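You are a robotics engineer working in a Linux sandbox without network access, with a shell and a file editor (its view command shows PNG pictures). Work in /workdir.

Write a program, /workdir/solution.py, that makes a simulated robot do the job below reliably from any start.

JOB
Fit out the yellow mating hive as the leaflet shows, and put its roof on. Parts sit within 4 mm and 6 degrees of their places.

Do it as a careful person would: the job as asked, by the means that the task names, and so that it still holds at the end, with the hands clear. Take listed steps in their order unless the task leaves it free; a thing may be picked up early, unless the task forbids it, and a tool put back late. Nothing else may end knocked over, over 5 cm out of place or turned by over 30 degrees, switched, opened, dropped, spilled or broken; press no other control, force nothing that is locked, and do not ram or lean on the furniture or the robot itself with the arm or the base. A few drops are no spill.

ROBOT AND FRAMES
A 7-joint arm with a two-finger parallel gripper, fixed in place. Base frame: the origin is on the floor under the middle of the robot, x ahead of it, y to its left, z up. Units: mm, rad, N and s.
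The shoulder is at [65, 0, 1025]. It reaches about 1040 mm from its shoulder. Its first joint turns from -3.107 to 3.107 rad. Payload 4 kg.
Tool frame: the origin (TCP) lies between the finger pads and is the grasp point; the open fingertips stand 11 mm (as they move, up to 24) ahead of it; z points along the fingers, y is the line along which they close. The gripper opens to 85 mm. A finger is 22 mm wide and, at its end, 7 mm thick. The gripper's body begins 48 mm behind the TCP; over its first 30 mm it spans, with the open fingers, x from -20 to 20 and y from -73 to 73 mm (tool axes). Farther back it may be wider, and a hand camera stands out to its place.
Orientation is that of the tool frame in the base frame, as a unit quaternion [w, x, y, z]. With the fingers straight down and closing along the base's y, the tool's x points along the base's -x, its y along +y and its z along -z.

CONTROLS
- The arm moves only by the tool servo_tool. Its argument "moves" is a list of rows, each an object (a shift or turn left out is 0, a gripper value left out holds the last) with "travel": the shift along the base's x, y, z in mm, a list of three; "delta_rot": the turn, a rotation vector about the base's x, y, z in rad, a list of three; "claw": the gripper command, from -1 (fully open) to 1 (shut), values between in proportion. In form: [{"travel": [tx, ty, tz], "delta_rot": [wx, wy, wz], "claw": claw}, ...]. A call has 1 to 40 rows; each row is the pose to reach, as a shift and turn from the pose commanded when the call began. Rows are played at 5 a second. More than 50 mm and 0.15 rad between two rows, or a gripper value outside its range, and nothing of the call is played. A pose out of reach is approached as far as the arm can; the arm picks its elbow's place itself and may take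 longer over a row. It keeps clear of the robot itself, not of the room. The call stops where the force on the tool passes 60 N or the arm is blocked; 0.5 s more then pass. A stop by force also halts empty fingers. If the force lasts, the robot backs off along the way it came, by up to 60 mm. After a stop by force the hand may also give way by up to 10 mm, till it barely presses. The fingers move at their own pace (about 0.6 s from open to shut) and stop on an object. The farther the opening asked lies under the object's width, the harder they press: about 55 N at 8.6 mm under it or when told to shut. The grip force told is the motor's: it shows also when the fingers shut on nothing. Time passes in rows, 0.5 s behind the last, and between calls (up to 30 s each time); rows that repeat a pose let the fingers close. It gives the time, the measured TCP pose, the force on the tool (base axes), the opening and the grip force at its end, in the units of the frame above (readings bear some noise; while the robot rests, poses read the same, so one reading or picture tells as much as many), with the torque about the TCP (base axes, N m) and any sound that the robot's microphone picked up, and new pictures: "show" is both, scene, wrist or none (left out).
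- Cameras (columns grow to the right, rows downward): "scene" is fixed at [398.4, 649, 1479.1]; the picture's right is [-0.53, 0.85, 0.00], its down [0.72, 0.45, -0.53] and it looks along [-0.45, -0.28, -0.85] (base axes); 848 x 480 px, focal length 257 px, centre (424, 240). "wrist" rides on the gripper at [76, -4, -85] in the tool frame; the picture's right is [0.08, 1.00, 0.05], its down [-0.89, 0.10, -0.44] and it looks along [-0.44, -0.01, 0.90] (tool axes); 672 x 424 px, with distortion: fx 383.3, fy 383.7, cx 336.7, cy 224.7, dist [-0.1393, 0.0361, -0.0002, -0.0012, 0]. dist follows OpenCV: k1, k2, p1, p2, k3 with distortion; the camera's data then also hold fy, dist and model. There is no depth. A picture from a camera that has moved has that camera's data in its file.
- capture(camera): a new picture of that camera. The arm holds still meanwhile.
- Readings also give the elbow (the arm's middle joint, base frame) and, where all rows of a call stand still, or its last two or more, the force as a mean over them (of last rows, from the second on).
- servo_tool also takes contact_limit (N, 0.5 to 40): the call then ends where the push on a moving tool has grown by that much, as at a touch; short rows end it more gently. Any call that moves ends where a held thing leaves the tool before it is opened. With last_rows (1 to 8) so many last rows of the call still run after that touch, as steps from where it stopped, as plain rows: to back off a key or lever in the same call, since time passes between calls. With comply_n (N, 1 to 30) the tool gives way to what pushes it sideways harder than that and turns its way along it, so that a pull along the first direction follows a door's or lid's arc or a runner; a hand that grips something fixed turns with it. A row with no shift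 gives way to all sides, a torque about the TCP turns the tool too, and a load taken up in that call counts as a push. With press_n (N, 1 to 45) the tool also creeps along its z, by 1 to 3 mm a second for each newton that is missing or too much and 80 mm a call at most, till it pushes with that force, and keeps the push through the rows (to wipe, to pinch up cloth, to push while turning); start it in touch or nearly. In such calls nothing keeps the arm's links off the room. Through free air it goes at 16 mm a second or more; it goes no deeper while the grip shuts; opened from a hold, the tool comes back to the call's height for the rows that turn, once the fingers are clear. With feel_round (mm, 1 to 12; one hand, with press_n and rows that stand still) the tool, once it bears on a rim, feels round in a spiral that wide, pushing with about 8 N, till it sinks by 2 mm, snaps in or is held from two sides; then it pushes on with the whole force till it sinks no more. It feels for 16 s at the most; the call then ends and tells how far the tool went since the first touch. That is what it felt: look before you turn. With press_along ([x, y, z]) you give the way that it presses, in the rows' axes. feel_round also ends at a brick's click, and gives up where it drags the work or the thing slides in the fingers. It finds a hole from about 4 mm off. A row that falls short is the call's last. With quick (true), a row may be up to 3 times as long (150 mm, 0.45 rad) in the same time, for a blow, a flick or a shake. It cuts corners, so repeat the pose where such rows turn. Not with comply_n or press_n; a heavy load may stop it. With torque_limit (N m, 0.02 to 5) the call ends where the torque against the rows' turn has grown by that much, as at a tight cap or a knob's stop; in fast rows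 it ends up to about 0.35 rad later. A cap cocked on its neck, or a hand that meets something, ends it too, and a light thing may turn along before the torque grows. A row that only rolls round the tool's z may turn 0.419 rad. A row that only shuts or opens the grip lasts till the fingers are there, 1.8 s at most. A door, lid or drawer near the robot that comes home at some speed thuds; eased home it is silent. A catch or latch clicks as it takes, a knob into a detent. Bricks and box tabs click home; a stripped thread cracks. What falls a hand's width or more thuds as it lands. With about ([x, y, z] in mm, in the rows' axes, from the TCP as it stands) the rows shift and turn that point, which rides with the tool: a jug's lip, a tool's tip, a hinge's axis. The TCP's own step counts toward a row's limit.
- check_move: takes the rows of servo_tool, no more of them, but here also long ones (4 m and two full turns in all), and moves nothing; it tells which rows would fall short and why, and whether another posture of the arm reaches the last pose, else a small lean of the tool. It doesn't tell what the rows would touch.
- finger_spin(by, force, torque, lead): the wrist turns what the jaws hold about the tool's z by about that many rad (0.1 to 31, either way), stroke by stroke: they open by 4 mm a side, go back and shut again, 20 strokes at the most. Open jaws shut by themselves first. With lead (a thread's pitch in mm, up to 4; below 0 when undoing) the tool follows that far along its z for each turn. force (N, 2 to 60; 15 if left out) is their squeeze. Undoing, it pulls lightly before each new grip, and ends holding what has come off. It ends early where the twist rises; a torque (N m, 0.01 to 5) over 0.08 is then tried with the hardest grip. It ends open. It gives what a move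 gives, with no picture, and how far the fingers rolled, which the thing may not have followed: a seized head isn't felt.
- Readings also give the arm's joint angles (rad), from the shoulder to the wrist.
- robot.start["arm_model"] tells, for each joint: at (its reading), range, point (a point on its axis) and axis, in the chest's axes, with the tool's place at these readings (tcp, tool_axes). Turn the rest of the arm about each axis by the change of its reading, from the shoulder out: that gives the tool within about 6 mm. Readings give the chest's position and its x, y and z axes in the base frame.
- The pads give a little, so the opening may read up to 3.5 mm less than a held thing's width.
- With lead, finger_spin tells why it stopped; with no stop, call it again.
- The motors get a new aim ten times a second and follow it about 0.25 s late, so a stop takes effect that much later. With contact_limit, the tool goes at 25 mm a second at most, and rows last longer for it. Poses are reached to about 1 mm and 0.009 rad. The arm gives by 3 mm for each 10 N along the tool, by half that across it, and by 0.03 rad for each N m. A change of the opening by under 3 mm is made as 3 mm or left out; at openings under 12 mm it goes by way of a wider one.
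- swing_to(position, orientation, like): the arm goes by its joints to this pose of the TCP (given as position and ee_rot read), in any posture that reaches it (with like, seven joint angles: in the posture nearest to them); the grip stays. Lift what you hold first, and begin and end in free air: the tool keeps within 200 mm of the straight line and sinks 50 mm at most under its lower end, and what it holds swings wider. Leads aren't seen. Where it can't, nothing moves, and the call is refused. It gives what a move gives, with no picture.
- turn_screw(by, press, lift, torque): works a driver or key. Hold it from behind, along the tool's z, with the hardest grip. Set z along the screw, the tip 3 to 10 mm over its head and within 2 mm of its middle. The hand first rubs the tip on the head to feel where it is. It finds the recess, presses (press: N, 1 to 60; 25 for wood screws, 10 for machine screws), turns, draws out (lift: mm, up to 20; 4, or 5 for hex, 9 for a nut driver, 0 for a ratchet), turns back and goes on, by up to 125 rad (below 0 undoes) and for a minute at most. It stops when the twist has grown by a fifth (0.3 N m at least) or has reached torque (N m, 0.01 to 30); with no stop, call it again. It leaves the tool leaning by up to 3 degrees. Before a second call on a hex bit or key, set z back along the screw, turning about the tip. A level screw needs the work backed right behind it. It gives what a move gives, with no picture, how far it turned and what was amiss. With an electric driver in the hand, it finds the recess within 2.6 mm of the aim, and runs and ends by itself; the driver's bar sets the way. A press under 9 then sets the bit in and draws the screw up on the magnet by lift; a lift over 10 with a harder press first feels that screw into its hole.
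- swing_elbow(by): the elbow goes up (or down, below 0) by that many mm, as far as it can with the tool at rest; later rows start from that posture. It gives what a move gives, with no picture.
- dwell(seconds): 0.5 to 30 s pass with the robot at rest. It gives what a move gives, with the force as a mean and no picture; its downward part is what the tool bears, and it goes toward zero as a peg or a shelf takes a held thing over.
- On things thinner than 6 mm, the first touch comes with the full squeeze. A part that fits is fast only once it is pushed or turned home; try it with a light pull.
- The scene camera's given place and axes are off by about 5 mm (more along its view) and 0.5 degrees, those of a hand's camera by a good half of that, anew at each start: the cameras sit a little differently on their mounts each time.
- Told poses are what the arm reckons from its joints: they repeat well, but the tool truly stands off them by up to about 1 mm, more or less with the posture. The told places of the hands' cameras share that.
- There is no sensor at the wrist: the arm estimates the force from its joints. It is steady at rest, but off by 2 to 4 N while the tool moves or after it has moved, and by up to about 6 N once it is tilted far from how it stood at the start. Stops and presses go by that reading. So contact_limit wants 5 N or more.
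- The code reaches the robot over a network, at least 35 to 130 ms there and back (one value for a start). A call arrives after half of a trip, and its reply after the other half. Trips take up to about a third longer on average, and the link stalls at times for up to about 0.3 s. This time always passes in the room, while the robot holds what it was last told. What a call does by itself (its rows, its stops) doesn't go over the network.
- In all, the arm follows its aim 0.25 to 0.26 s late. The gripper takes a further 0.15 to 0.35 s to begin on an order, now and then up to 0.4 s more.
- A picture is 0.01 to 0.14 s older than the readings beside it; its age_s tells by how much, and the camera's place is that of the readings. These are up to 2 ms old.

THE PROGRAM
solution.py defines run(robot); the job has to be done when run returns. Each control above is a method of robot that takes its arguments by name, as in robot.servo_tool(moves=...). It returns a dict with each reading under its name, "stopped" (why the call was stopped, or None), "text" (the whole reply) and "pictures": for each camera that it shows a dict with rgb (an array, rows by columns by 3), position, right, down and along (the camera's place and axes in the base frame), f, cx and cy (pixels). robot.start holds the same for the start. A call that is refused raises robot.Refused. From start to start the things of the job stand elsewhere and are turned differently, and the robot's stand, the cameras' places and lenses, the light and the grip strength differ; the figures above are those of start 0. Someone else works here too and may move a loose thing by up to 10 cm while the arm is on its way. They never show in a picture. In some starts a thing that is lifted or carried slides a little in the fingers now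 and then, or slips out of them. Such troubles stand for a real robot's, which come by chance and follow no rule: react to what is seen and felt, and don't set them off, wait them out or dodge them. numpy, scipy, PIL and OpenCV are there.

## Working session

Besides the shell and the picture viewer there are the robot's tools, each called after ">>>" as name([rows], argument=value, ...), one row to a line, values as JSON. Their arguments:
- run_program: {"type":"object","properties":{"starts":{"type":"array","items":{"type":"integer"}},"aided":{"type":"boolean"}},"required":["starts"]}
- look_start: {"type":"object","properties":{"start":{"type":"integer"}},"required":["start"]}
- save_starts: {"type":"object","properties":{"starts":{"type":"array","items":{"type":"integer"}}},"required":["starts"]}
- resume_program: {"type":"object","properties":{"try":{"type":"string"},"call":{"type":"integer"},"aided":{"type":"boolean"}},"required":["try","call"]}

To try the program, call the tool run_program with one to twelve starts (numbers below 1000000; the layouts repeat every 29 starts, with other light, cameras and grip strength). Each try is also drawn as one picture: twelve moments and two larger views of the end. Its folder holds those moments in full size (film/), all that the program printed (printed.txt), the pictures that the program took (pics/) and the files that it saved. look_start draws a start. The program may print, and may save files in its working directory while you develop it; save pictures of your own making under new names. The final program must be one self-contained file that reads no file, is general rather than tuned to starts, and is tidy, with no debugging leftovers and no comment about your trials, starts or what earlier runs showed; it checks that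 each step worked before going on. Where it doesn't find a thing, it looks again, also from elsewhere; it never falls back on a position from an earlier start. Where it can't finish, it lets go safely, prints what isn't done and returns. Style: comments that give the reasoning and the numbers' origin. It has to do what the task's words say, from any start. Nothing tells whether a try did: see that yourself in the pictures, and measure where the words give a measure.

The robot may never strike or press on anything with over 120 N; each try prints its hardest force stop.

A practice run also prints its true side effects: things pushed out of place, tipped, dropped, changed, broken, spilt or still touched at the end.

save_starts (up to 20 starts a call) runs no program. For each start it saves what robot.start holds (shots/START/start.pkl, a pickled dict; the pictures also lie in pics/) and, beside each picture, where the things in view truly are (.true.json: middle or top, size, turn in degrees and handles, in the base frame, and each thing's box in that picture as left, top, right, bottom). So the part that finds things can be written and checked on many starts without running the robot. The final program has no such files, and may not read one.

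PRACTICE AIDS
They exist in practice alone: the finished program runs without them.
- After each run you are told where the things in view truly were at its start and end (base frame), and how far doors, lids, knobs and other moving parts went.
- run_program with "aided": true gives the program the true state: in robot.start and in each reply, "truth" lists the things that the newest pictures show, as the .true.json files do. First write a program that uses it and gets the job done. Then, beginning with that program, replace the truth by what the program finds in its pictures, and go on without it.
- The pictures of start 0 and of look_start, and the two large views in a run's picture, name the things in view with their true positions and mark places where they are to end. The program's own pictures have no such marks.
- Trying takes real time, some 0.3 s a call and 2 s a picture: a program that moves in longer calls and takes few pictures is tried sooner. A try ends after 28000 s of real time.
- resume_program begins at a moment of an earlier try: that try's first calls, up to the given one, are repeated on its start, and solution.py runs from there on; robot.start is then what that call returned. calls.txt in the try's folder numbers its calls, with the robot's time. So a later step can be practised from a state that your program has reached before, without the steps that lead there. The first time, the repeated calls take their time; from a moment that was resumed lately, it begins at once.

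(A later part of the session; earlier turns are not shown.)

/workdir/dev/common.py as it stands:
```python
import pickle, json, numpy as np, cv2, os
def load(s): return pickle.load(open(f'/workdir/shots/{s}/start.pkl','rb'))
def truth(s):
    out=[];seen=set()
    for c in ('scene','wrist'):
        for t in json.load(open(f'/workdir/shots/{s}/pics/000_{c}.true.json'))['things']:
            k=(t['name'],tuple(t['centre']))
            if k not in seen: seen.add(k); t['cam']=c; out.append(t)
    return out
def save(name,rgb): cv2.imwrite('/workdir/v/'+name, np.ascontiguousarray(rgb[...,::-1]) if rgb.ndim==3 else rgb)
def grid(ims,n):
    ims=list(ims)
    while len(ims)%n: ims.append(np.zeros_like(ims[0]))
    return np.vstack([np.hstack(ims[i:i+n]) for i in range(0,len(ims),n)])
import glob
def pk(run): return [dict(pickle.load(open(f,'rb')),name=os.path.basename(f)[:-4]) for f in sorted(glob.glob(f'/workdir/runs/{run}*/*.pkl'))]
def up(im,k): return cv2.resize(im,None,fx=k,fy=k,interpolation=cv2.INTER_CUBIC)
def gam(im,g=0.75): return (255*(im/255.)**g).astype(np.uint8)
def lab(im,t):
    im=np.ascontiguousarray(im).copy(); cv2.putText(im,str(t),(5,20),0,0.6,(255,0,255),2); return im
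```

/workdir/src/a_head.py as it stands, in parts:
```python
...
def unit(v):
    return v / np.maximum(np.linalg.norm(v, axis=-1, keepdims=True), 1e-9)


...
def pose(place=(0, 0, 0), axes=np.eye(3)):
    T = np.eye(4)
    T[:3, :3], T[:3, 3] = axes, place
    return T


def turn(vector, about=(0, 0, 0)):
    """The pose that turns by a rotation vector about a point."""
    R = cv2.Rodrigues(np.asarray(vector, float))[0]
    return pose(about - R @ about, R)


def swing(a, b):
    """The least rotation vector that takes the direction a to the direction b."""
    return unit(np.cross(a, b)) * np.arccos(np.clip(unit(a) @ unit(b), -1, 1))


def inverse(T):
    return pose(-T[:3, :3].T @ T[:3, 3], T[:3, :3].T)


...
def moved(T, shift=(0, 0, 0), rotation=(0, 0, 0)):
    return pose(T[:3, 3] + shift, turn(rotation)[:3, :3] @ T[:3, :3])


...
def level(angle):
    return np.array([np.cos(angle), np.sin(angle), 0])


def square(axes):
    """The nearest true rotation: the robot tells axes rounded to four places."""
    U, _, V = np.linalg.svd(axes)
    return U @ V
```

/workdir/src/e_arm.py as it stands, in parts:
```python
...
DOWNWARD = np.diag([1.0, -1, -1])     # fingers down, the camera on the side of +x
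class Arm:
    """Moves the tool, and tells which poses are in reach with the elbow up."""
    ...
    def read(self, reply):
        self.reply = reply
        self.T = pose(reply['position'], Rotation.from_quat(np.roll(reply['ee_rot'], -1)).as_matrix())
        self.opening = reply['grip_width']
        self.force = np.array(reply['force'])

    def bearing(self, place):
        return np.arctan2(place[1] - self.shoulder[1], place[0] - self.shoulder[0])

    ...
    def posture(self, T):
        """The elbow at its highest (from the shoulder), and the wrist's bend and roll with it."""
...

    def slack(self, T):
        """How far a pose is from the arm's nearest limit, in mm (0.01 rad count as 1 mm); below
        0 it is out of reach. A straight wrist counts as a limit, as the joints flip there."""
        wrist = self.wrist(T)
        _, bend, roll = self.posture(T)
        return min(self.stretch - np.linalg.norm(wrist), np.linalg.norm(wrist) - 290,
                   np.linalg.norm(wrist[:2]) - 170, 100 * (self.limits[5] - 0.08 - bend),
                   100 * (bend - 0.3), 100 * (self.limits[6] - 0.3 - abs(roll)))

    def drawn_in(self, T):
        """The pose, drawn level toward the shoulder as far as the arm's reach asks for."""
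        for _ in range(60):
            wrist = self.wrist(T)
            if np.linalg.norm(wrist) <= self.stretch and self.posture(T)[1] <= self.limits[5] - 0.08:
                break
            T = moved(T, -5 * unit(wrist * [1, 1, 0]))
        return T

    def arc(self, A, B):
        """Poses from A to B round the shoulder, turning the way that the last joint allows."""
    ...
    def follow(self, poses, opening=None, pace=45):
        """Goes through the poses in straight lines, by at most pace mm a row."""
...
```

```bash
cd /workdir/dev && ls ../runs/011_start10 ../runs/006_start11 && python -c "
from common import *
P=pk('011_start10'); print([p['name'] for p in P]); print(P[0].keys())
save('a.png',grid([lab(p['rgb'],p['name']) for p in P if 'scene' not in p['name']][:9],3))
print(P[2]['truth'])
"
```

```text
../runs/006_start11:
00_hive.pkl
01_hive.pkl
02_hive.pkl
03_hive.pkl
04_hive.pkl
05_hive.pkl
06_hive.pkl
07_hive.pkl
08_stand.pkl
09_stand.pkl
10_stand.pkl
11_excl.pkl
12_excl.pkl
13_feeder.pkl
14_feeder.pkl
15_feeder.pkl
16_crown.pkl
17_crown.pkl
18_roof.pkl
19_roof.pkl
20_scene.pkl
21_slide.pkl
22_slide.pkl
23_slide.pkl
24_slide.pkl
calls.txt
film
film.png
pics
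printed.txt
solution.py

../runs/011_start10:
00_survey.pkl
01_survey.pkl
02_survey.pkl
03_survey.pkl
04_survey.pkl
05_scene.pkl
06_slide.pkl
07_slide.pkl
08_body.pkl
09_body.pkl
calls.txt
film
film.png
log.txt
pics
printed.txt
solution.py
['00_survey', '01_survey', '02_survey', '03_survey', '04_survey', '05_scene', '06_slide', '07_slide', '08_body', '09_body']
dict_keys(['position', 'right', 'down', 'along', 'f', 'cx', 'cy', 'fy', 'dist', 'model', 'age_s', 'rgb', 'truth', 'tcp', 'q', 'grip', 'name'])
[{'name': 'hive body', 'centre': [439.0, 344.0, 792.0], 'size': [216.0, 163.0, 112.0], 'yaw': -58.0, 'tilt': 0, 'foot_top_z': [736.0, 848.0]}, {'name': 'wax frame', 'centre': [175.0, 434.0, 800.0], 'size': [21.0, 125.0, 85.0], 'yaw': 119.0, 'tilt': 0, 'foot_top_z': [757.0, 842.0]}, {'name': 'wax frame', 'centre': [200.0, 388.0, 800.0], 'size': [21.0, 125.0, 85.0], 'yaw': 119.0, 'tilt': 0, 'foot_top_z': [757.0, 842.0]}, {'name': 'wax frame', 'centre': [226.0, 341.0, 800.0], 'size': [21.0, 125.0, 85.0], 'yaw': 119.0, 'tilt': 0, 'foot_top_z': [757.0, 842.0]}, {'name': 'queen excluder', 'centre': [162.0, 724.0, 788.0], 'size': [3.0, 108.0, 94.0], 'yaw': -29.0, 'tilt': 3, 'foot_top_z': [742.0, 835.0]}, {'name': 'entrance slide', 'centre': [100.0, 575.0, 741.0], 'size': [42.0, 19.0, 81.0], 'yaw': -11.0, 'tilt': 81, 'foot_top_z': [726.0, 757.0]}, {'name': 'fondant feeder', 'centre': [517.0, -176.0, 780.0], 'size': [56.0, 106.0, 89.0], 'yaw': -106.0, 'tilt': 0, 'foot_top_z': [736.0, 825.0]}, {'name': 'crown board', 'centre': [475.0, 37.0, 745.0], 'size': [206.0, 124.0, 18.0], 'yaw': -60.0, 'tilt': 0, 'foot_top_z': [736.0, 754.0]}, {'name': 'hive roof', 'centre': [711.0, 135.0, 761.0], 'size': [236.0, 153.0, 51.0], 'yaw': 116.0, 'tilt': 0, 'foot_top_z': [736.0, 787.0]}]
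```

View /workdir/v/a.png

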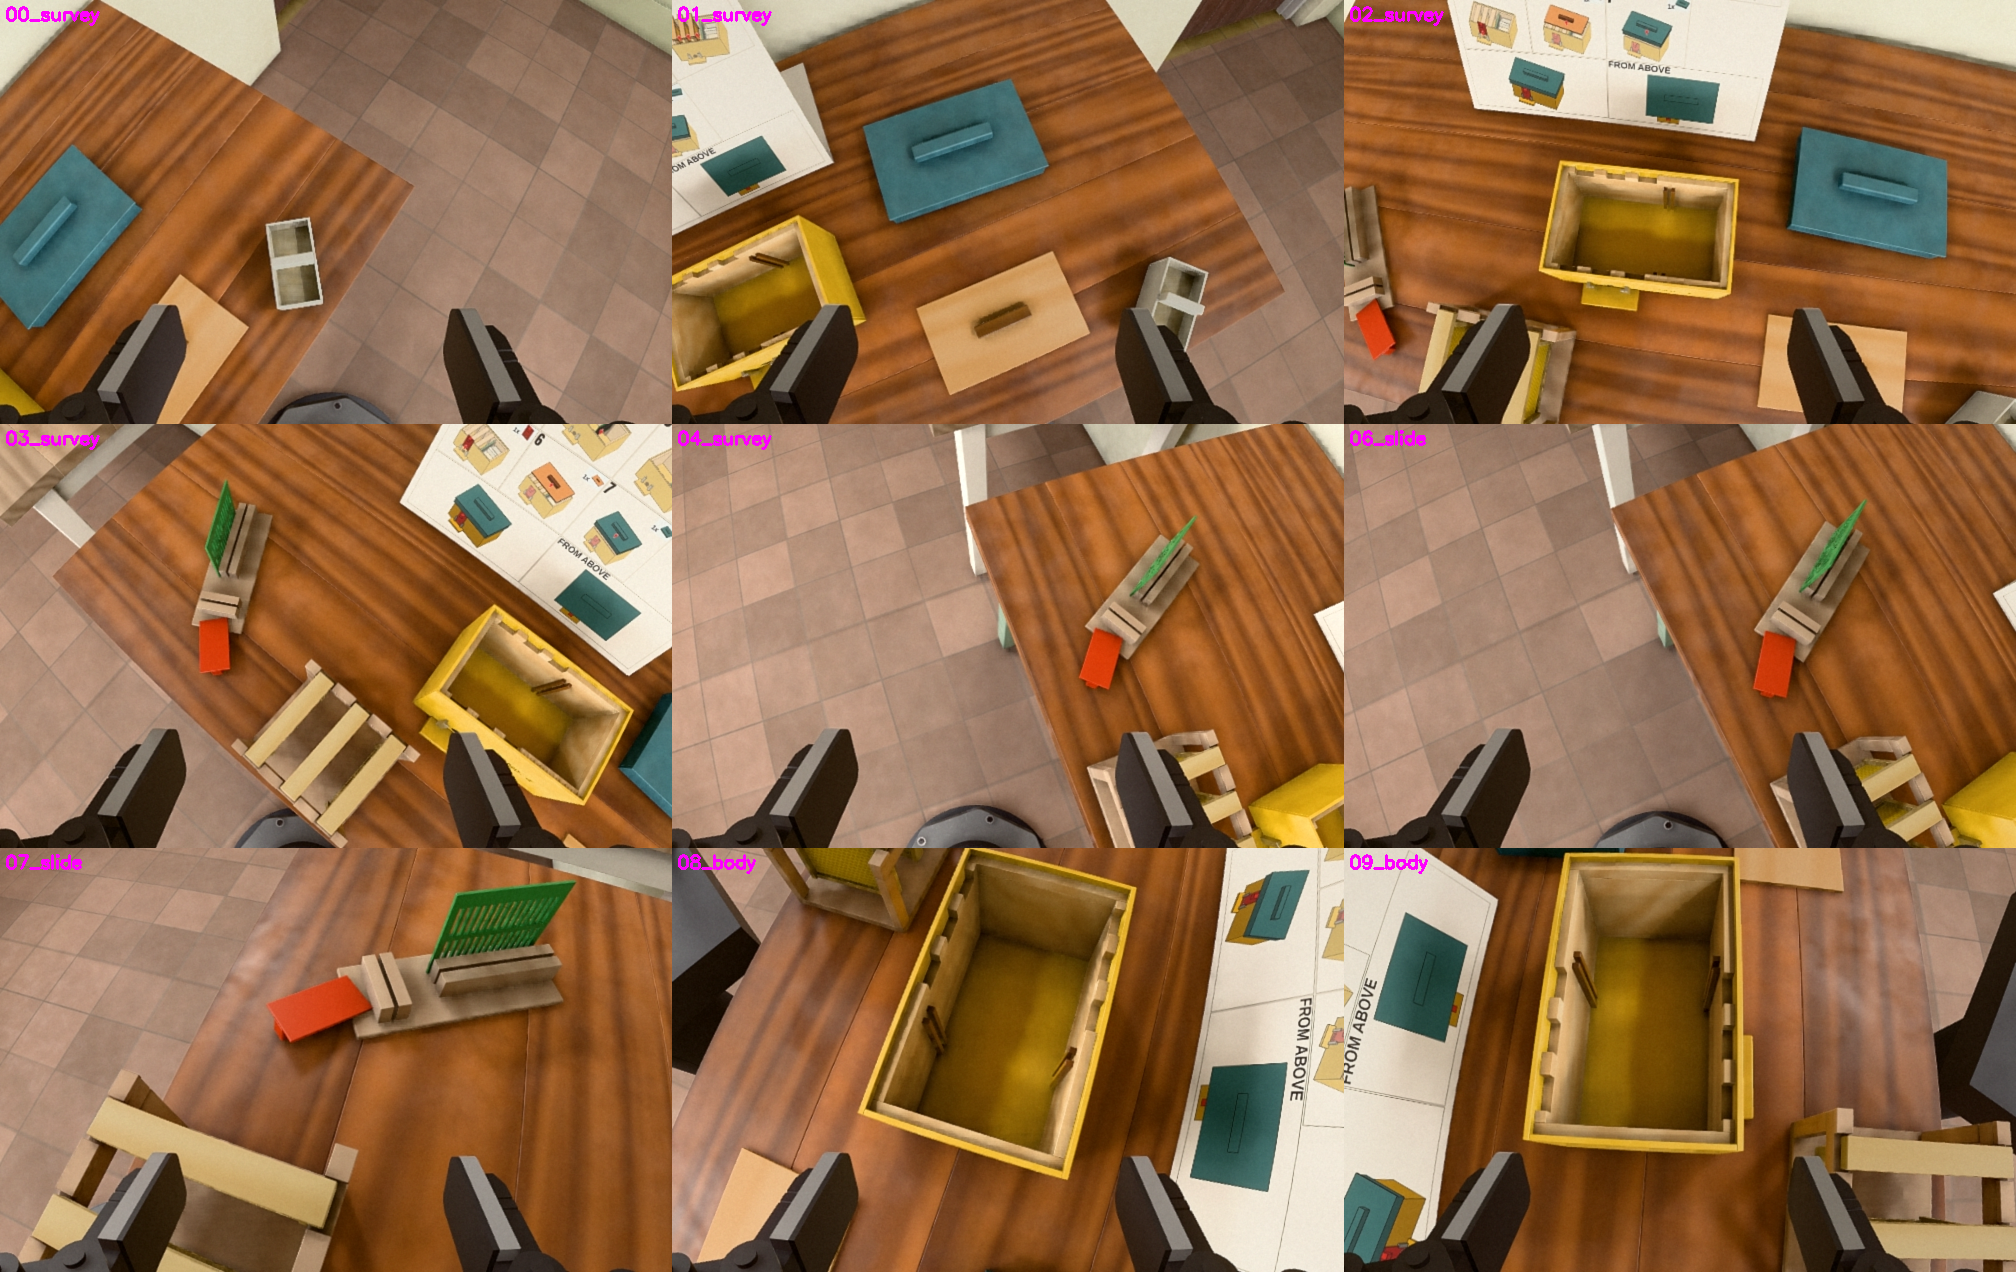

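View /workdir/start0/pics/000_scene.png

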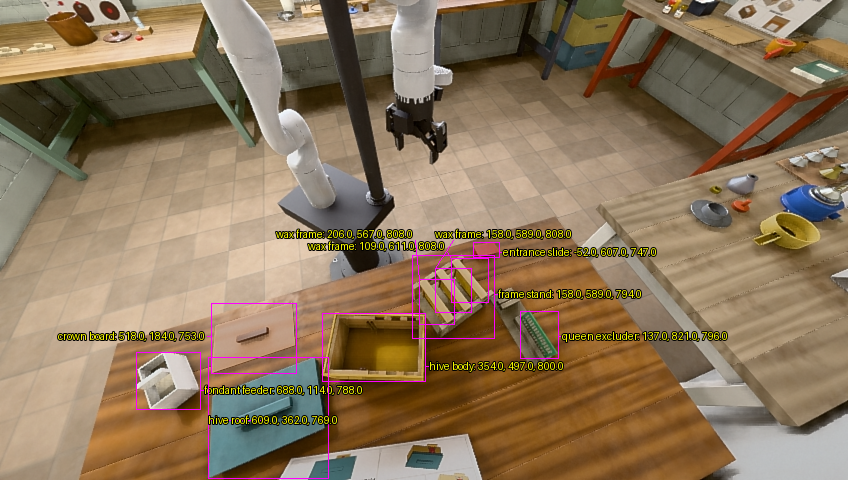

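```bash
cd /workdir/dev && python -c "
from common import *
for s in range(29):
    d=load(s); T={}
    for t in truth(s): T.setdefault(t['name'],t)
    def pr(n):
        if n not in T: return '   -   '
        c=np.array(T[n]['centre'])-[60,0,0]; b=np.degrees(np.arctan2(c[1],c[0])); return '%3d/%3d/%4d'%(np.hypot(*c[:2]),b,(T[n]['yaw']-b+180)%360-180)
    print(s,np.round(d['position']).astype(int),*[pr(n) for n in ('hive body','queen excluder','entrance slide','frame stand','fondant feeder','crown board','hive roof')],sep=' | ')
print(set(t['name'] for s in range(29) for t in truth(s)))
"
```

```text
0 | [ -15  376 1066] | 577/ 59/-119 | 824/ 84/-119 | 617/100/ -47 | 597/ 80/-105 | 638/ 10/ -25 | 493/ 21/ 118 | 657/ 33/ -71
1 | [ 474  169 1049] | 518/ 29/  93 | 650/ 62/-150 | 498/ 75/ 127 | 471/ 56/-117 | 814/-17/ 172 | 534/ -7/ -51 | 720/  2/  17
2 | [ 348  262 1097] | 423/ 55/ -15 | 745/ 85/-142 | 588/ 99/ 129 | 506/ 77/-131 | 580/ -1/-143 | 460/ 19/ -91 | 687/ 25/ 113
3 | [ 270  405 1032] | 524/ 49/ -11 | 645/ 87/-140 |    -    | 536/ 77/-129 | 711/  0/  42 | 451/ 12/ 112 | 743/ 23/  14
4 | [ 414 -200 1092] | 561/ 18/ -29 | 754/ 54/-117 | 720/ 39/ -51 |    -    | 541/-27/  36 | 471/ -9/ -70 | 700/ -9/ -47
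5 | [ 267  374 1075] | 658/ 54/ -30 | 722/ 90/-138 | 644/ 70/-168 | 554/ 81/-122 | 664/  1/ 109 | 480/ 24/ -65 | 729/ 19/ -60
6 | [ 202  390 1043] | 677/ 62/  55 | 813/ 87/-129 | 779/ 75/ 162 | 517/ 77/-142 | 549/  7/ 172 | 435/ 27/ -77 | 656/ 39/-174
7 | [ 393  239 1122] | 542/ 32/ 129 | 658/ 72/-126 | 676/ 80/  20 | 562/ 62/-124 | 603/-15/-132 | 440/  4/ -71 | 743/  5/  -6
8 | [ 460  -32 1049] | 613/ 45/ 105 | 776/ 72/-136 | 779/ 83/ 134 |    -    | 673/ -2/-106 | 476/ 11/ -69 | 648/ 19/ -92
9 | [ 457  294 1055] | 604/ 38/-168 | 694/ 74/-122 | 824/ 71/  36 | 545/ 60/ -98 | 664/ -4/ -73 | 545/ 15/ -82 | 751/ 11/ -64
10 | [ 328  322 1035] | 511/ 42/-100 | 731/ 81/-110 | 576/ 86/ -97 | 412/ 70/-131 | 489/-21/ -84 | 416/  5/ -65 | 664/ 11/ 104
11 | [ 438  263 1091] | 429/ 33/ -91 | 648/ 72/-107 | 719/ 79/  84 | 600/ 57/ -88 | 708/ -3/ 111 | 580/  7/ -40 | 662/ 35/ -85
12 | [ 348  301 1058] | 683/ 45/  86 | 669/ 74/-133 | 716/ 81/-137 | 511/ 65/-119 | 623/ -6/  12 | 509/ 14/ -59 | 745/ 15/-157
13 | [ 391  241 1116] | 455/ 49/ -43 | 640/ 84/-132 | 698/ 91/  23 |    -    | 596/-10/ -42 | 452/  9/ -62 | 695/ 16/-111
14 | [ 376  265 1053] | 527/ 57/ 163 | 773/ 84/-142 | 702/ 75/-173 |    -    | 620/ -2/  81 | 364/ 21/ -67 | 568/ 23/ -71
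15 | [ 479  257 1076] | 558/ 45/ -89 | 684/ 83/-119 | 721/ 87/-170 | 455/ 69/-113 | 664/-10/  23 | 391/  8/ -44 | 597/ 12/ 106
16 | [ 176  425 1057] | 622/ 48/ -85 | 621/ 94/-135 | 481/ 60/-107 | 563/ 74/-154 | 698/ 12/ 101 | 468/ 15/ -43 | 645/ 30/-163
17 | [ 442  316 1038] | 471/ 62/  18 | 733/ 94/-134 | 630/114/ -66 |    -    | 577/ 14/  46 | 444/ 27/ -67 | 607/ 33/ 114
18 | [  95  364 1097] | 592/ 43/ 108 | 717/ 80/-138 | 754/ 86/-121 | 499/ 67/-110 | 512/  5/-113 | 411/ 29/ 107 | 659/ 14/ -61
19 | [ 367  277 1038] | 487/ 11/ -99 | 683/ 52/-130 | 627/ 29/ 169 | 511/ 40/-132 | 560/-38/  57 | 383/-18/ -50 | 663/-15/-109
20 | [ 283  248 1122] | 533/ 52/  79 | 597/ 89/-159 | 653/ 79/  77 | 438/ 79/-120 | 697/ 12/-102 | 467/  8/ -51 | 642/ 27/-154
21 | [  94  450 1067] | 491/ 45/-167 | 787/ 80/-125 | 844/ 84/ -94 | 580/ 77/-148 | 556/-14/ 170 | 429/ 10/ 116 | 637/ 16/ -84
22 | [ 276  368 1081] | 516/ 39/ -35 | 603/ 73/-149 | 532/ 62/  72 | 389/ 69/-116 | 683/-16/ -19 | 433/ -5/ -44 | 601/  4/ -55
23 | [ 472  188 1040] | 589/ 48/ -69 | 764/ 85/-142 | 772/ 71/-132 |    -    | 613/  2/  57 | 486/ 24/ -86 | 716/ 21/ -58
24 | [ 405  217 1101] | 614/ 53/  95 | 659/ 94/-126 | 465/ 63/  28 |    -    | 548/ 14/-158 | 463/ 34/ -85 | 709/ 30/ -93
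25 | [ 454  -76 1047] | 476/ 38/ -70 | 689/ 77/-103 | 603/ 64/ 170 |    -    | 694/-12/ -45 | 486/  5/ -49 | 703/  5/ -50
26 | [ 444  314 1082] | 507/ 44/   0 | 756/ 69/-143 | 771/ 60/ 113 | 569/ 66/-115 | 658/ -6/  -3 | 493/ 10/ 120 | 692/ 21/ -96
27 | [ 459  -23 1080] | 544/ 37/ -88 | 646/ 72/-134 | 539/ 58/-176 |    -    | 573/-12/-174 | 424/  2/ -59 | 620/ 12/ -55
28 | [ 486  243 1012] | 618/ 34/ -96 | 621/ 77/-126 | 672/ 66/  92 | 405/ 57/-110 | 648/-20/ 172 | 447/  3/ -62 | 692/  4/ 164
{'entrance slide', 'frame stand', 'wax frame', 'fondant feeder', 'hive body', 'slotted block', 'mating hive leaflet', 'hive roof', 'crown board', 'queen excluder'}
```

```bash
cd /workdir && python - <<'E'
import re
s=open('src/e_arm.py').read()
s=s.replace('''    def slack(self, T):''','''    def inner_room(self, T):
        """How much nearer to the first joint's axis the wrist may come. On the robot's left it
        has to pass outside the mast, which stands behind the shoulder there."""
        wrist = self.wrist(T)
        return np.linalg.norm(wrist[:2]) - np.interp(np.arctan2(wrist[1], wrist[0]), (1.2, 1.65), (170, 330))

    def slack(self, T):''')
s=s.replace("np.linalg.norm(wrist[:2]) - 170, 100","self.inner_room(T), 100")
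s=s.replace('''        """The pose, drawn level toward the shoulder as far as the arm's reach asks for."""
        for _ in range(60):
            wrist = self.wrist(T)
            if np.linalg.norm(wrist) <= self.stretch and self.posture(T)[1] <= self.limits[5] - 0.08:
                break
            T = moved(T, -5 * unit(wrist * [1, 1, 0]))
        return T''','''        """The pose, shifted level toward or from the shoulder as far as the reach asks for."""
        for _ in range(60):
            wrist = self.wrist(T)
            far = np.linalg.norm(wrist) > self.stretch or self.posture(T)[1] > self.limits[5] - 0.08
            if not far and self.inner_room(T) >= 0:
                break
            T = moved(T, (-5 if far else 5) * unit(wrist * [1, 1, 0]))
        return T''').replace('drawn_in','in_reach')
open('src/e_arm.py','w').write(s)
E
cat > dev/survey_tail.txt <<'E'

import pickle
def run(robot):
    log=open('log.txt','w')
    a=Arm(robot); w=robot.start['pictures']['wrist']
    mount=inverse(a.T)@pose(w['position'],square(np.column_stack([w['right'],w['down'],w['along']])))
    pickle.dump(dict(robot.start),open('start.pickle','wb'))
    n=[0]
    def snap(name,cam='wrist'):
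        r=robot.capture(camera=cam); d=dict(r['pictures'][cam]); d['truth']=r.get('truth'); d['tcp']=a.reply['position']; d['q']=a.reply['ee_rot']; d['grip']=a.opening
        pickle.dump(d,open(f'{n[0]:02d}_{name}.pkl','wb')); n[0]+=1
        return r['truth']
    gaze=mount[:3,:3]@unit(np.array([0,-.13,1]))
    def cam(eye,d,head):
        T=turn(swing(-Z,d))@turn(head*Z)@pose(axes=DOWNWARD)@turn(swing(gaze,Z))
        return moved(T,eye-T[:3,:3]@mount[:3,3])
    def go(T):
        try: a.follow([a.in_reach(P) for P in [a.aim]+a.arc(a.aim,T)])
        except Trouble as e:
            print('trouble',e,[l for l in a.reply['text'].split('\n') if 'row' in l],file=log)
        el,b,r=a.posture(a.T)
        print(np.round(T[:3,3]),round(a.slack(T)),a.reply['joint angles'],round(b,2),round(r,2),round(el[2]+1025-a.reply['elbow'][2]),a.reply['time'],file=log,flush=True)
    TT={}
    for b,r,p in [(-25,420,.42),(5,420,.42),(35,420,.42),(65,420,.42),(90,510,.25)]:
        b=np.radians(b)
        go(cam(a.shoulder+r*level(b)+250*Z,level(b)*p-Z,b))
        for t in snap('survey'): TT[t['name']]=np.array(t['centre'])
    snap('scene','scene')
    for name,dist,opts in (('entrance slide',250,((-.9,.7),(.9,.7))),('hive body',310,((1.7,.4),(0,.4),(-1.7,.4)))):
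      if name not in TT: continue
      c=TT[name]; b=a.bearing(c)
      for spin,pitch in opts:
        for k in sorted(range(-14,30),key=abs):
            d=unit(level(b+spin)*pitch-Z+level(b)*.05*k); T=cam(c-dist*d,d,b+spin)
            T=moved(T,-d*max(0,(900-T[2,3])/-d[2]))
            if a.slack(T)>0: break
        else: print('none',name,spin,file=log); continue
        go(T); snap(name.split()[-1])
E
cat src/a_head.py src/e_arm.py dev/survey_tail.txt > solution.py
```

```text
(no output)
```

>>> run_program(starts=[29,30,31,32,33,34,35,36,37,38], aided=true)

```text
start 29: the program ran to its end; ended at 47 s after 21 calls; force stops 0; side effects: none; picture: runs/012_start29/film.png
truly, at the start (base frame, mm): hive body middle [354.0, 497.0, 800.0], turned -60.0 degrees; wax frame middle [109.0, 611.0, 808.0], turned 155.0 degrees; wax frame middle [158.0, 589.0, 808.0], turned 155.0 degrees; wax frame middle [206.0, 567.0, 808.0], turned 155.0 degrees; queen excluder middle [137.0, 821.0, 796.0], turned -35.0 degrees; entrance slide middle [-55.0, 610.0, 747.0], turned 53.0 degrees; fondant feeder middle [688.0, 114.0, 788.0], turned -15.0 degrees; crown board middle [518.0, 184.0, 753.0], turned 140.0 degrees; hive roof middle [609.0, 362.0, 769.0], turned -38.0 degrees
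truly, at the end (base frame, mm): hive body middle [354.0, 497.0, 800.0], turned -60.0 degrees; wax frame middle [109.0, 611.0, 808.0], turned 155.0 degrees; wax frame middle [158.0, 589.0, 808.0], turned 155.0 degrees; wax frame middle [206.0, 567.0, 808.0], turned 155.0 degrees; queen excluder middle [137.0, 821.0, 796.0], turned -35.0 degrees; entrance slide middle [-55.0, 610.0, 747.0], turned 53.0 degrees; fondant feeder middle [688.0, 114.0, 788.0], turned -15.0 degrees; crown board middle [518.0, 184.0, 753.0], turned 140.0 degrees; hive roof middle [609.0, 362.0, 769.0], turned -38.0 degrees; frame stand middle [158.0, 589.0, 794.0], turned -25.0 degrees; slotted block middle [113.0, 788.0, 757.0], turned -35.0 degrees; mating hive leaflet middle [598.0, 674.0, 867.0], turned -52.0 degrees

start 30: the program ran to its end; ended at 39 s after 21 calls; force stops 0; side effects: none; picture: runs/012_start30/film.png
truly, at the start (base frame, mm): hive body middle [510.0, 257.0, 796.0], turned 123.0 degrees; wax frame middle [291.0, 443.0, 804.0], turned 119.0 degrees; wax frame middle [318.0, 395.0, 804.0], turned 119.0 degrees; wax frame middle [345.0, 347.0, 804.0], turned 119.0 degrees; queen excluder middle [365.0, 574.0, 792.0], turned -88.0 degrees; entrance slide middle [183.0, 484.0, 741.0], turned -157.0 degrees; fondant feeder middle [835.0, -249.0, 784.0], turned 155.0 degrees; crown board middle [589.0, -74.0, 747.0], turned -59.0 degrees; hive roof middle [780.0, 34.0, 764.0], turned 20.0 degrees
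truly, at the end (base frame, mm): hive body middle [510.0, 257.0, 796.0], turned 123.0 degrees; wax frame middle [291.0, 443.0, 804.0], turned 119.0 degrees; wax frame middle [318.0, 395.0, 804.0], turned 119.0 degrees; wax frame middle [345.0, 347.0, 804.0], turned 119.0 degrees; queen excluder middle [365.0, 574.0, 792.0], turned -88.0 degrees; entrance slide middle [183.0, 484.0, 741.0], turned -157.0 degrees; fondant feeder middle [835.0, -249.0, 784.0], turned 155.0 degrees; crown board middle [589.0, -74.0, 747.0], turned -59.0 degrees; hive roof middle [780.0, 34.0, 764.0], turned 20.0 degrees; frame stand middle [318.0, 395.0, 790.0], turned -61.0 degrees; mating hive leaflet middle [753.0, 445.0, 879.0], turned -62.0 degrees; slotted block middle [323.0, 573.0, 752.0], turned -88.0 degrees

start 31: the program ran to its end; ended at 47 s after 21 calls; force stops 0; side effects: none; picture: runs/012_start31/film.png
truly, at the start (base frame, mm): hive body middle [300.0, 349.0, 798.0], turned 40.0 degrees; wax frame middle [135.0, 539.0, 805.0], turned 126.0 degrees; wax frame middle [166.0, 495.0, 805.0], turned 126.0 degrees; wax frame middle [198.0, 452.0, 805.0], turned 126.0 degrees; queen excluder middle [116.0, 743.0, 794.0], turned -57.0 degrees; entrance slide middle [-32.0, 575.0, 744.0], turned -131.0 degrees; fondant feeder middle [640.0, -11.0, 786.0], turned -145.0 degrees; crown board middle [495.0, 151.0, 750.0], turned -72.0 degrees; hive roof middle [680.0, 297.0, 767.0], turned 139.0 degrees; mating hive leaflet middle [452.0, 625.0, 872.0], turned -33.0 degrees; frame stand middle [166.0, 495.0, 792.0], turned -54.0 degrees
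truly, at the end (base frame, mm): hive body middle [300.0, 349.0, 798.0], turned 40.0 degrees; wax frame middle [135.0, 539.0, 805.0], turned 126.0 degrees; wax frame middle [166.0, 495.0, 805.0], turned 126.0 degrees; wax frame middle [198.0, 452.0, 805.0], turned 126.0 degrees; queen excluder middle [116.0, 743.0, 794.0], turned -57.0 degrees; entrance slide middle [-32.0, 575.0, 744.0], turned -131.0 degrees; fondant feeder middle [640.0, -11.0, 786.0], turned -145.0 degrees; crown board middle [495.0, 151.0, 750.0], turned -72.0 degrees; hive roof middle [680.0, 297.0, 767.0], turned 139.0 degrees; frame stand middle [166.0, 495.0, 792.0], turned -54.0 degrees; mating hive leaflet middle [452.0, 625.0, 872.0], turned -33.0 degrees; slotted block middle [81.0, 722.0, 755.0], turned -57.0 degrees

start 32: the program ran to its end; ended at 46 s after 21 calls; force stops 0; side effects: none; picture: runs/012_start32/film.png
truly, at the start (base frame, mm): hive body middle [400.0, 400.0, 788.0], turned 38.0 degrees; wax frame middle [142.0, 567.0, 796.0], turned 128.0 degrees; wax frame middle [176.0, 524.0, 796.0], turned 128.0 degrees; wax frame middle [209.0, 482.0, 796.0], turned 128.0 degrees; queen excluder middle [90.0, 645.0, 785.0], turned -53.0 degrees; entrance slide middle [45.0, 719.0, 735.0], turned -43.0 degrees; fondant feeder middle [771.0, -6.0, 777.0], turned 42.0 degrees; crown board middle [502.0, 94.0, 741.0], turned 125.0 degrees; hive roof middle [741.0, 298.0, 758.0], turned 38.0 degrees; frame stand middle [176.0, 524.0, 782.0], turned -52.0 degrees
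truly, at the end (base frame, mm): hive body middle [400.0, 400.0, 788.0], turned 38.0 degrees; wax frame middle [142.0, 567.0, 796.0], turned 128.0 degrees; wax frame middle [176.0, 524.0, 796.0], turned 128.0 degrees; wax frame middle [209.0, 482.0, 796.0], turned 128.0 degrees; queen excluder middle [90.0, 645.0, 785.0], turned -53.0 degrees; entrance slide middle [45.0, 719.0, 735.0], turned -43.0 degrees; fondant feeder middle [771.0, -6.0, 777.0], turned 42.0 degrees; crown board middle [502.0, 94.0, 741.0], turned 125.0 degrees; hive roof middle [741.0, 298.0, 758.0], turned 38.0 degrees; frame stand middle [176.0, 524.0, 782.0], turned -52.0 degrees; mating hive leaflet middle [535.0, 689.0, 864.0], turned -36.0 degrees; slotted block middle [57.0, 621.0, 745.0], turned -53.0 degrees

start 33: the program ran to its end; ended at 44 s after 21 calls; force stops 0; side effects: none; picture: runs/012_start33/film.png
truly, at the start (base frame, mm): hive body middle [592.0, 181.0, 793.0], turned -11.0 degrees; wax frame middle [426.0, 473.0, 801.0], turned 91.0 degrees; wax frame middle [427.0, 421.0, 801.0], turned 91.0 degrees; wax frame middle [428.0, 370.0, 801.0], turned 91.0 degrees; queen excluder middle [497.0, 615.0, 790.0], turned -63.0 degrees; entrance slide middle [614.0, 461.0, 742.0], turned -12.0 degrees; fondant feeder middle [540.0, -251.0, 782.0], turned 9.0 degrees; crown board middle [525.0, -79.0, 748.0], turned -80.0 degrees; hive roof middle [750.0, -119.0, 764.0], turned -57.0 degrees; frame stand middle [427.0, 421.0, 788.0], turned -89.0 degrees
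truly, at the end (base frame, mm): hive body middle [592.0, 181.0, 793.0], turned -11.0 degrees; wax frame middle [426.0, 473.0, 801.0], turned 91.0 degrees; wax frame middle [427.0, 421.0, 801.0], turned 91.0 degrees; wax frame middle [428.0, 370.0, 801.0], turned 91.0 degrees; queen excluder middle [497.0, 615.0, 790.0], turned -63.0 degrees; entrance slide middle [614.0, 461.0, 742.0], turned -12.0 degrees; crown board middle [525.0, -79.0, 748.0], turned -80.0 degrees; hive roof middle [750.0, -119.0, 764.0], turned -57.0 degrees; frame stand middle [427.0, 421.0, 788.0], turned -89.0 degrees; mating hive leaflet middle [843.0, 315.0, 871.0], turned -72.0 degrees; slotted block middle [461.0, 598.0, 752.0], turned -63.0 degrees

start 34: the program ran to its end; ended at 42 s after 21 calls; force stops 0; side effects: none; picture: runs/012_start34/film.png
truly, at the start (base frame, mm): hive body middle [438.0, 539.0, 795.0], turned 24.0 degrees; wax frame middle [100.0, 585.0, 803.0], turned 139.0 degrees; wax frame middle [141.0, 549.0, 803.0], turned 139.0 degrees; wax frame middle [182.0, 513.0, 803.0], turned 139.0 degrees; queen excluder middle [57.0, 722.0, 791.0], turned -48.0 degrees; entrance slide middle [271.0, 606.0, 741.0], turned -93.0 degrees; fondant feeder middle [724.0, 16.0, 783.0], turned 111.0 degrees; crown board middle [496.0, 202.0, 747.0], turned -41.0 degrees; hive roof middle [747.0, 246.0, 764.0], turned -41.0 degrees; frame stand middle [141.0, 549.0, 789.0], turned -41.0 degrees
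truly, at the end (base frame, mm): hive body middle [438.0, 539.0, 795.0], turned 24.0 degrees; wax frame middle [141.0, 549.0, 803.0], turned 139.0 degrees; wax frame middle [182.0, 513.0, 803.0], turned 139.0 degrees; entrance slide middle [271.0, 606.0, 741.0], turned -93.0 degrees; fondant feeder middle [724.0, 16.0, 783.0], turned 111.0 degrees; crown board middle [496.0, 202.0, 747.0], turned -41.0 degrees; hive roof middle [747.0, 246.0, 764.0], turned -41.0 degrees; frame stand middle [141.0, 549.0, 789.0], turned -41.0 degrees; mating hive leaflet middle [635.0, 707.0, 878.0], turned -42.0 degrees; slotted block middle [26.0, 695.0, 751.0], turned -48.0 degrees

start 35: the program ran to its end; ended at 44 s after 21 calls; force stops 0; side effects: none; picture: runs/012_start35/film.png
truly, at the start (base frame, mm): hive body middle [372.0, 601.0, 804.0], turned 118.0 degrees; wax frame middle [154.0, 552.0, 811.0], turned 115.0 degrees; wax frame middle [176.0, 504.0, 811.0], turned 115.0 degrees; wax frame middle [198.0, 456.0, 811.0], turned 115.0 degrees; queen excluder middle [98.0, 813.0, 800.0], turned -42.0 degrees; entrance slide middle [259.0, 754.0, 751.0], turned -122.0 degrees; fondant feeder middle [605.0, 74.0, 792.0], turned 180.0 degrees; crown board middle [445.0, 204.0, 757.0], turned -50.0 degrees; hive roof middle [568.0, 415.0, 773.0], turned -135.0 degrees
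truly, at the end (base frame, mm): hive body middle [372.0, 601.0, 804.0], turned 118.0 degrees; wax frame middle [154.0, 552.0, 811.0], turned 115.0 degrees; wax frame middle [176.0, 504.0, 811.0], turned 115.0 degrees; wax frame middle [198.0, 456.0, 811.0], turned 115.0 degrees; entrance slide middle [259.0, 754.0, 751.0], turned -122.0 degrees; fondant feeder middle [605.0, 74.0, 792.0], turned 180.0 degrees; crown board middle [445.0, 204.0, 757.0], turned -50.0 degrees; hive roof middle [568.0, 415.0, 773.0], turned -135.0 degrees; frame stand middle [176.0, 504.0, 798.0], turned -65.0 degrees; slotted block middle [70.0, 784.0, 761.0], turned -42.0 degrees; mating hive leaflet middle [637.0, 689.0, 885.0], turned -47.0 degrees

start 36: the program ran to its end; ended at 45 s after 21 calls; force stops 0; side effects: none; picture: runs/012_start36/film.png
truly, at the start (base frame, mm): hive body middle [519.0, 289.0, 795.0], turned 162.0 degrees; wax frame middle [294.0, 546.0, 802.0], turned 118.0 degrees; wax frame middle [319.0, 499.0, 802.0], turned 118.0 degrees; wax frame middle [344.0, 452.0, 802.0], turned 118.0 degrees; queen excluder middle [253.0, 630.0, 791.0], turned -54.0 degrees; entrance slide middle [175.0, 668.0, 742.0], turned 101.0 degrees; fondant feeder middle [641.0, -163.0, 783.0], turned -148.0 degrees; crown board middle [499.0, 33.0, 748.0], turned -67.0 degrees; hive roof middle [801.0, 65.0, 764.0], turned -1.0 degrees
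truly, at the end (base frame, mm): hive body middle [519.0, 289.0, 795.0], turned 162.0 degrees; wax frame middle [294.0, 546.0, 802.0], turned 118.0 degrees; wax frame middle [319.0, 499.0, 802.0], turned 118.0 degrees; wax frame middle [344.0, 452.0, 802.0], turned 118.0 degrees; queen excluder middle [253.0, 630.0, 791.0], turned -54.0 degrees; entrance slide middle [175.0, 668.0, 742.0], turned 101.0 degrees; fondant feeder middle [641.0, -163.0, 783.0], turned -148.0 degrees; crown board middle [499.0, 33.0, 748.0], turned -67.0 degrees; hive roof middle [801.0, 65.0, 764.0], turned -1.0 degrees; frame stand middle [319.0, 499.0, 789.0], turned -62.0 degrees; mating hive leaflet middle [729.0, 501.0, 870.0], turned -58.0 degrees; slotted block middle [220.0, 607.0, 752.0], turned -54.0 degrees

start 37: the program ran to its end; ended at 42 s after 21 calls; force stops 0; side effects: none; picture: runs/012_start37/film.png
truly, at the start (base frame, mm): hive body middle [489.0, 439.0, 800.0], turned 151.0 degrees; wax frame middle [254.0, 615.0, 807.0], turned 123.0 degrees; wax frame middle [282.0, 571.0, 807.0], turned 123.0 degrees; wax frame middle [310.0, 528.0, 807.0], turned 123.0 degrees; queen excluder middle [290.0, 742.0, 797.0], turned -64.0 degrees; entrance slide middle [150.0, 773.0, 749.0], turned -142.0 degrees; fondant feeder middle [733.0, -30.0, 789.0], turned -109.0 degrees; crown board middle [526.0, 99.0, 754.0], turned -58.0 degrees; hive roof middle [672.0, 214.0, 770.0], turned -73.0 degrees
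truly, at the end (base frame, mm): hive body middle [489.0, 439.0, 800.0], turned 151.0 degrees; wax frame middle [254.0, 615.0, 807.0], turned 123.0 degrees; wax frame middle [282.0, 571.0, 807.0], turned 123.0 degrees; wax frame middle [310.0, 528.0, 807.0], turned 123.0 degrees; queen excluder middle [290.0, 742.0, 797.0], turned -64.0 degrees; entrance slide middle [150.0, 773.0, 749.0], turned -142.0 degrees; fondant feeder middle [733.0, -30.0, 789.0], turned -109.0 degrees; crown board middle [526.0, 99.0, 754.0], turned -58.0 degrees; hive roof middle [672.0, 214.0, 770.0], turned -73.0 degrees; frame stand middle [282.0, 571.0, 794.0], turned -57.0 degrees; slotted block middle [254.0, 726.0, 759.0], turned -64.0 degrees; mating hive leaflet middle [806.0, 530.0, 869.0], turned -61.0 degrees

start 38: the program ran to its end; ended at 43 s after 21 calls; force stops 0; side effects: none; picture: runs/012_start38/film.png
truly, at the start (base frame, mm): hive body middle [532.0, 378.0, 803.0], turned -130.0 degrees; wax frame middle [288.0, 506.0, 811.0], turned 142.0 degrees; wax frame middle [328.0, 475.0, 811.0], turned 142.0 degrees; wax frame middle [369.0, 443.0, 811.0], turned 142.0 degrees; queen excluder middle [247.0, 669.0, 800.0], turned -48.0 degrees; entrance slide middle [326.0, 780.0, 752.0], turned 108.0 degrees; fondant feeder middle [722.0, -55.0, 792.0], turned -79.0 degrees; crown board middle [587.0, 142.0, 758.0], turned -67.0 degrees; hive roof middle [795.0, 155.0, 774.0], turned -53.0 degrees; frame stand middle [328.0, 475.0, 798.0], turned -38.0 degrees
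truly, at the end (base frame, mm): hive body middle [532.0, 378.0, 803.0], turned -130.0 degrees; wax frame middle [288.0, 506.0, 811.0], turned 142.0 degrees; wax frame middle [328.0, 475.0, 811.0], turned 142.0 degrees; wax frame middle [369.0, 443.0, 811.0], turned 142.0 degrees; queen excluder middle [247.0, 669.0, 800.0], turned -48.0 degrees; entrance slide middle [326.0, 780.0, 752.0], turned 108.0 degrees; fondant feeder middle [722.0, -55.0, 792.0], turned -79.0 degrees; crown board middle [587.0, 142.0, 758.0], turned -67.0 degrees; hive roof middle [795.0, 155.0, 774.0], turned -53.0 degrees; frame stand middle [328.0, 475.0, 798.0], turned -38.0 degrees; mating hive leaflet middle [773.0, 554.0, 893.0], turned -52.0 degrees; slotted block middle [217.0, 643.0, 762.0], turned -48.0 degrees
```

```bash
cd /workdir && grep -c trouble runs/012_*/log.txt; grep -h "trouble\|none" runs/012_*/log.txt | cut -c1-300; cat runs/012_start29/log.txt; cd dev; python -c "
from common import *
ims=[]
for s in range(29,39):
    P=pk('012_start%d'%s); ims+=[lab(P[4 if s!=33 else 3]['rgb'],s)]
save('a.png',grid(ims[:9],3))
"
```

```text
runs/012_start29/log.txt:1
runs/012_start30/log.txt:3
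runs/012_start31/log.txt:0
runs/012_start32/log.txt:0
runs/012_start33/log.txt:0
runs/012_start34/log.txt:0
runs/012_start35/log.txt:0
runs/012_start36/log.txt:0
runs/012_start37/log.txt:0
runs/012_start38/log.txt:0
trouble the arm fell short of its aim ["out of reach, approached as far as the arm can: row 15 (row 15: the arm would meet the robot's body; short by 8.0 mm and 0.017 rad)"]
trouble the arm fell short of its aim ["out of reach, approached as far as the arm can: row 6 (row 6: the arm would meet the robot's body; short by 39.0 mm and 0.087 rad)"]
trouble the arm fell short of its aim ["out of reach, approached as far as the arm can: row 2 (row 2: the arm would meet the robot's body; short by 32.0 mm and 0.07 rad)"]
trouble the arm fell short of its aim ["out of reach, approached as far as the arm can: row 2 (row 2: the arm would meet the robot's body; short by 30.0 mm and 0.052 rad)"]
[ 432. -180. 1162.] 37 [-0.611, -0.255, -0.166, 1.951, 0.038, 0.705, -0.035] 0.71 -0.16 0 8.9
[ 472.   30. 1162.] 37 [-0.323, -0.265, -0.333, 1.944, -0.08, 0.71, 0.079] 0.72 -0.18 3 11.0
[ 402.  232. 1162.] 37 [-0.061, -0.293, -0.504, 1.939, -0.234, 0.733, 0.23] 0.73 -0.19 5 13.1
[ 240.  372. 1162.] 35 [0.264, -0.332, -0.607, 1.943, -0.389, 0.757, 0.389] 0.71 -0.18 11 15.4
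[  66.  486. 1165.] -1 [0.424, 0.178, -1.381, 1.599, 0.414, 0.97, -0.328] 0.92 -0.09 6 18.2
trouble the arm fell short of its aim ["out of reach, approached as far as the arm can: row 15 (row 15: the arm would meet the robot's body; short by 8.0 mm and 0.017 rad)"]
[-160.  479.  900.] 43 [1.906, 1.089, -1.084, 1.634, 1.58, 1.901, -2.487] 1.18 -2.29 104 24.4
[ 96. 537. 900.] 29 [0.386, 1.709, -1.887, 1.735, 1.213, 1.065, 0.599] 1.07 2.46 362 31.4
[470. 454. 975.] 9 [0.363, 1.403, -1.941, 0.501, 1.056, 1.948, 1.599] 1.87 2.1 119 35.2
[309. 409. 991.] 5 [0.084, 0.846, -1.73, 2.053, 1.438, 1.199, -1.257] 0.35 -0.27 133 41.8
[243. 553. 975.] 10 [1.384, 1.075, -0.572, 0.637, 1.023, 1.99, -2.304] 1.86 -2.17 17 47.3
```

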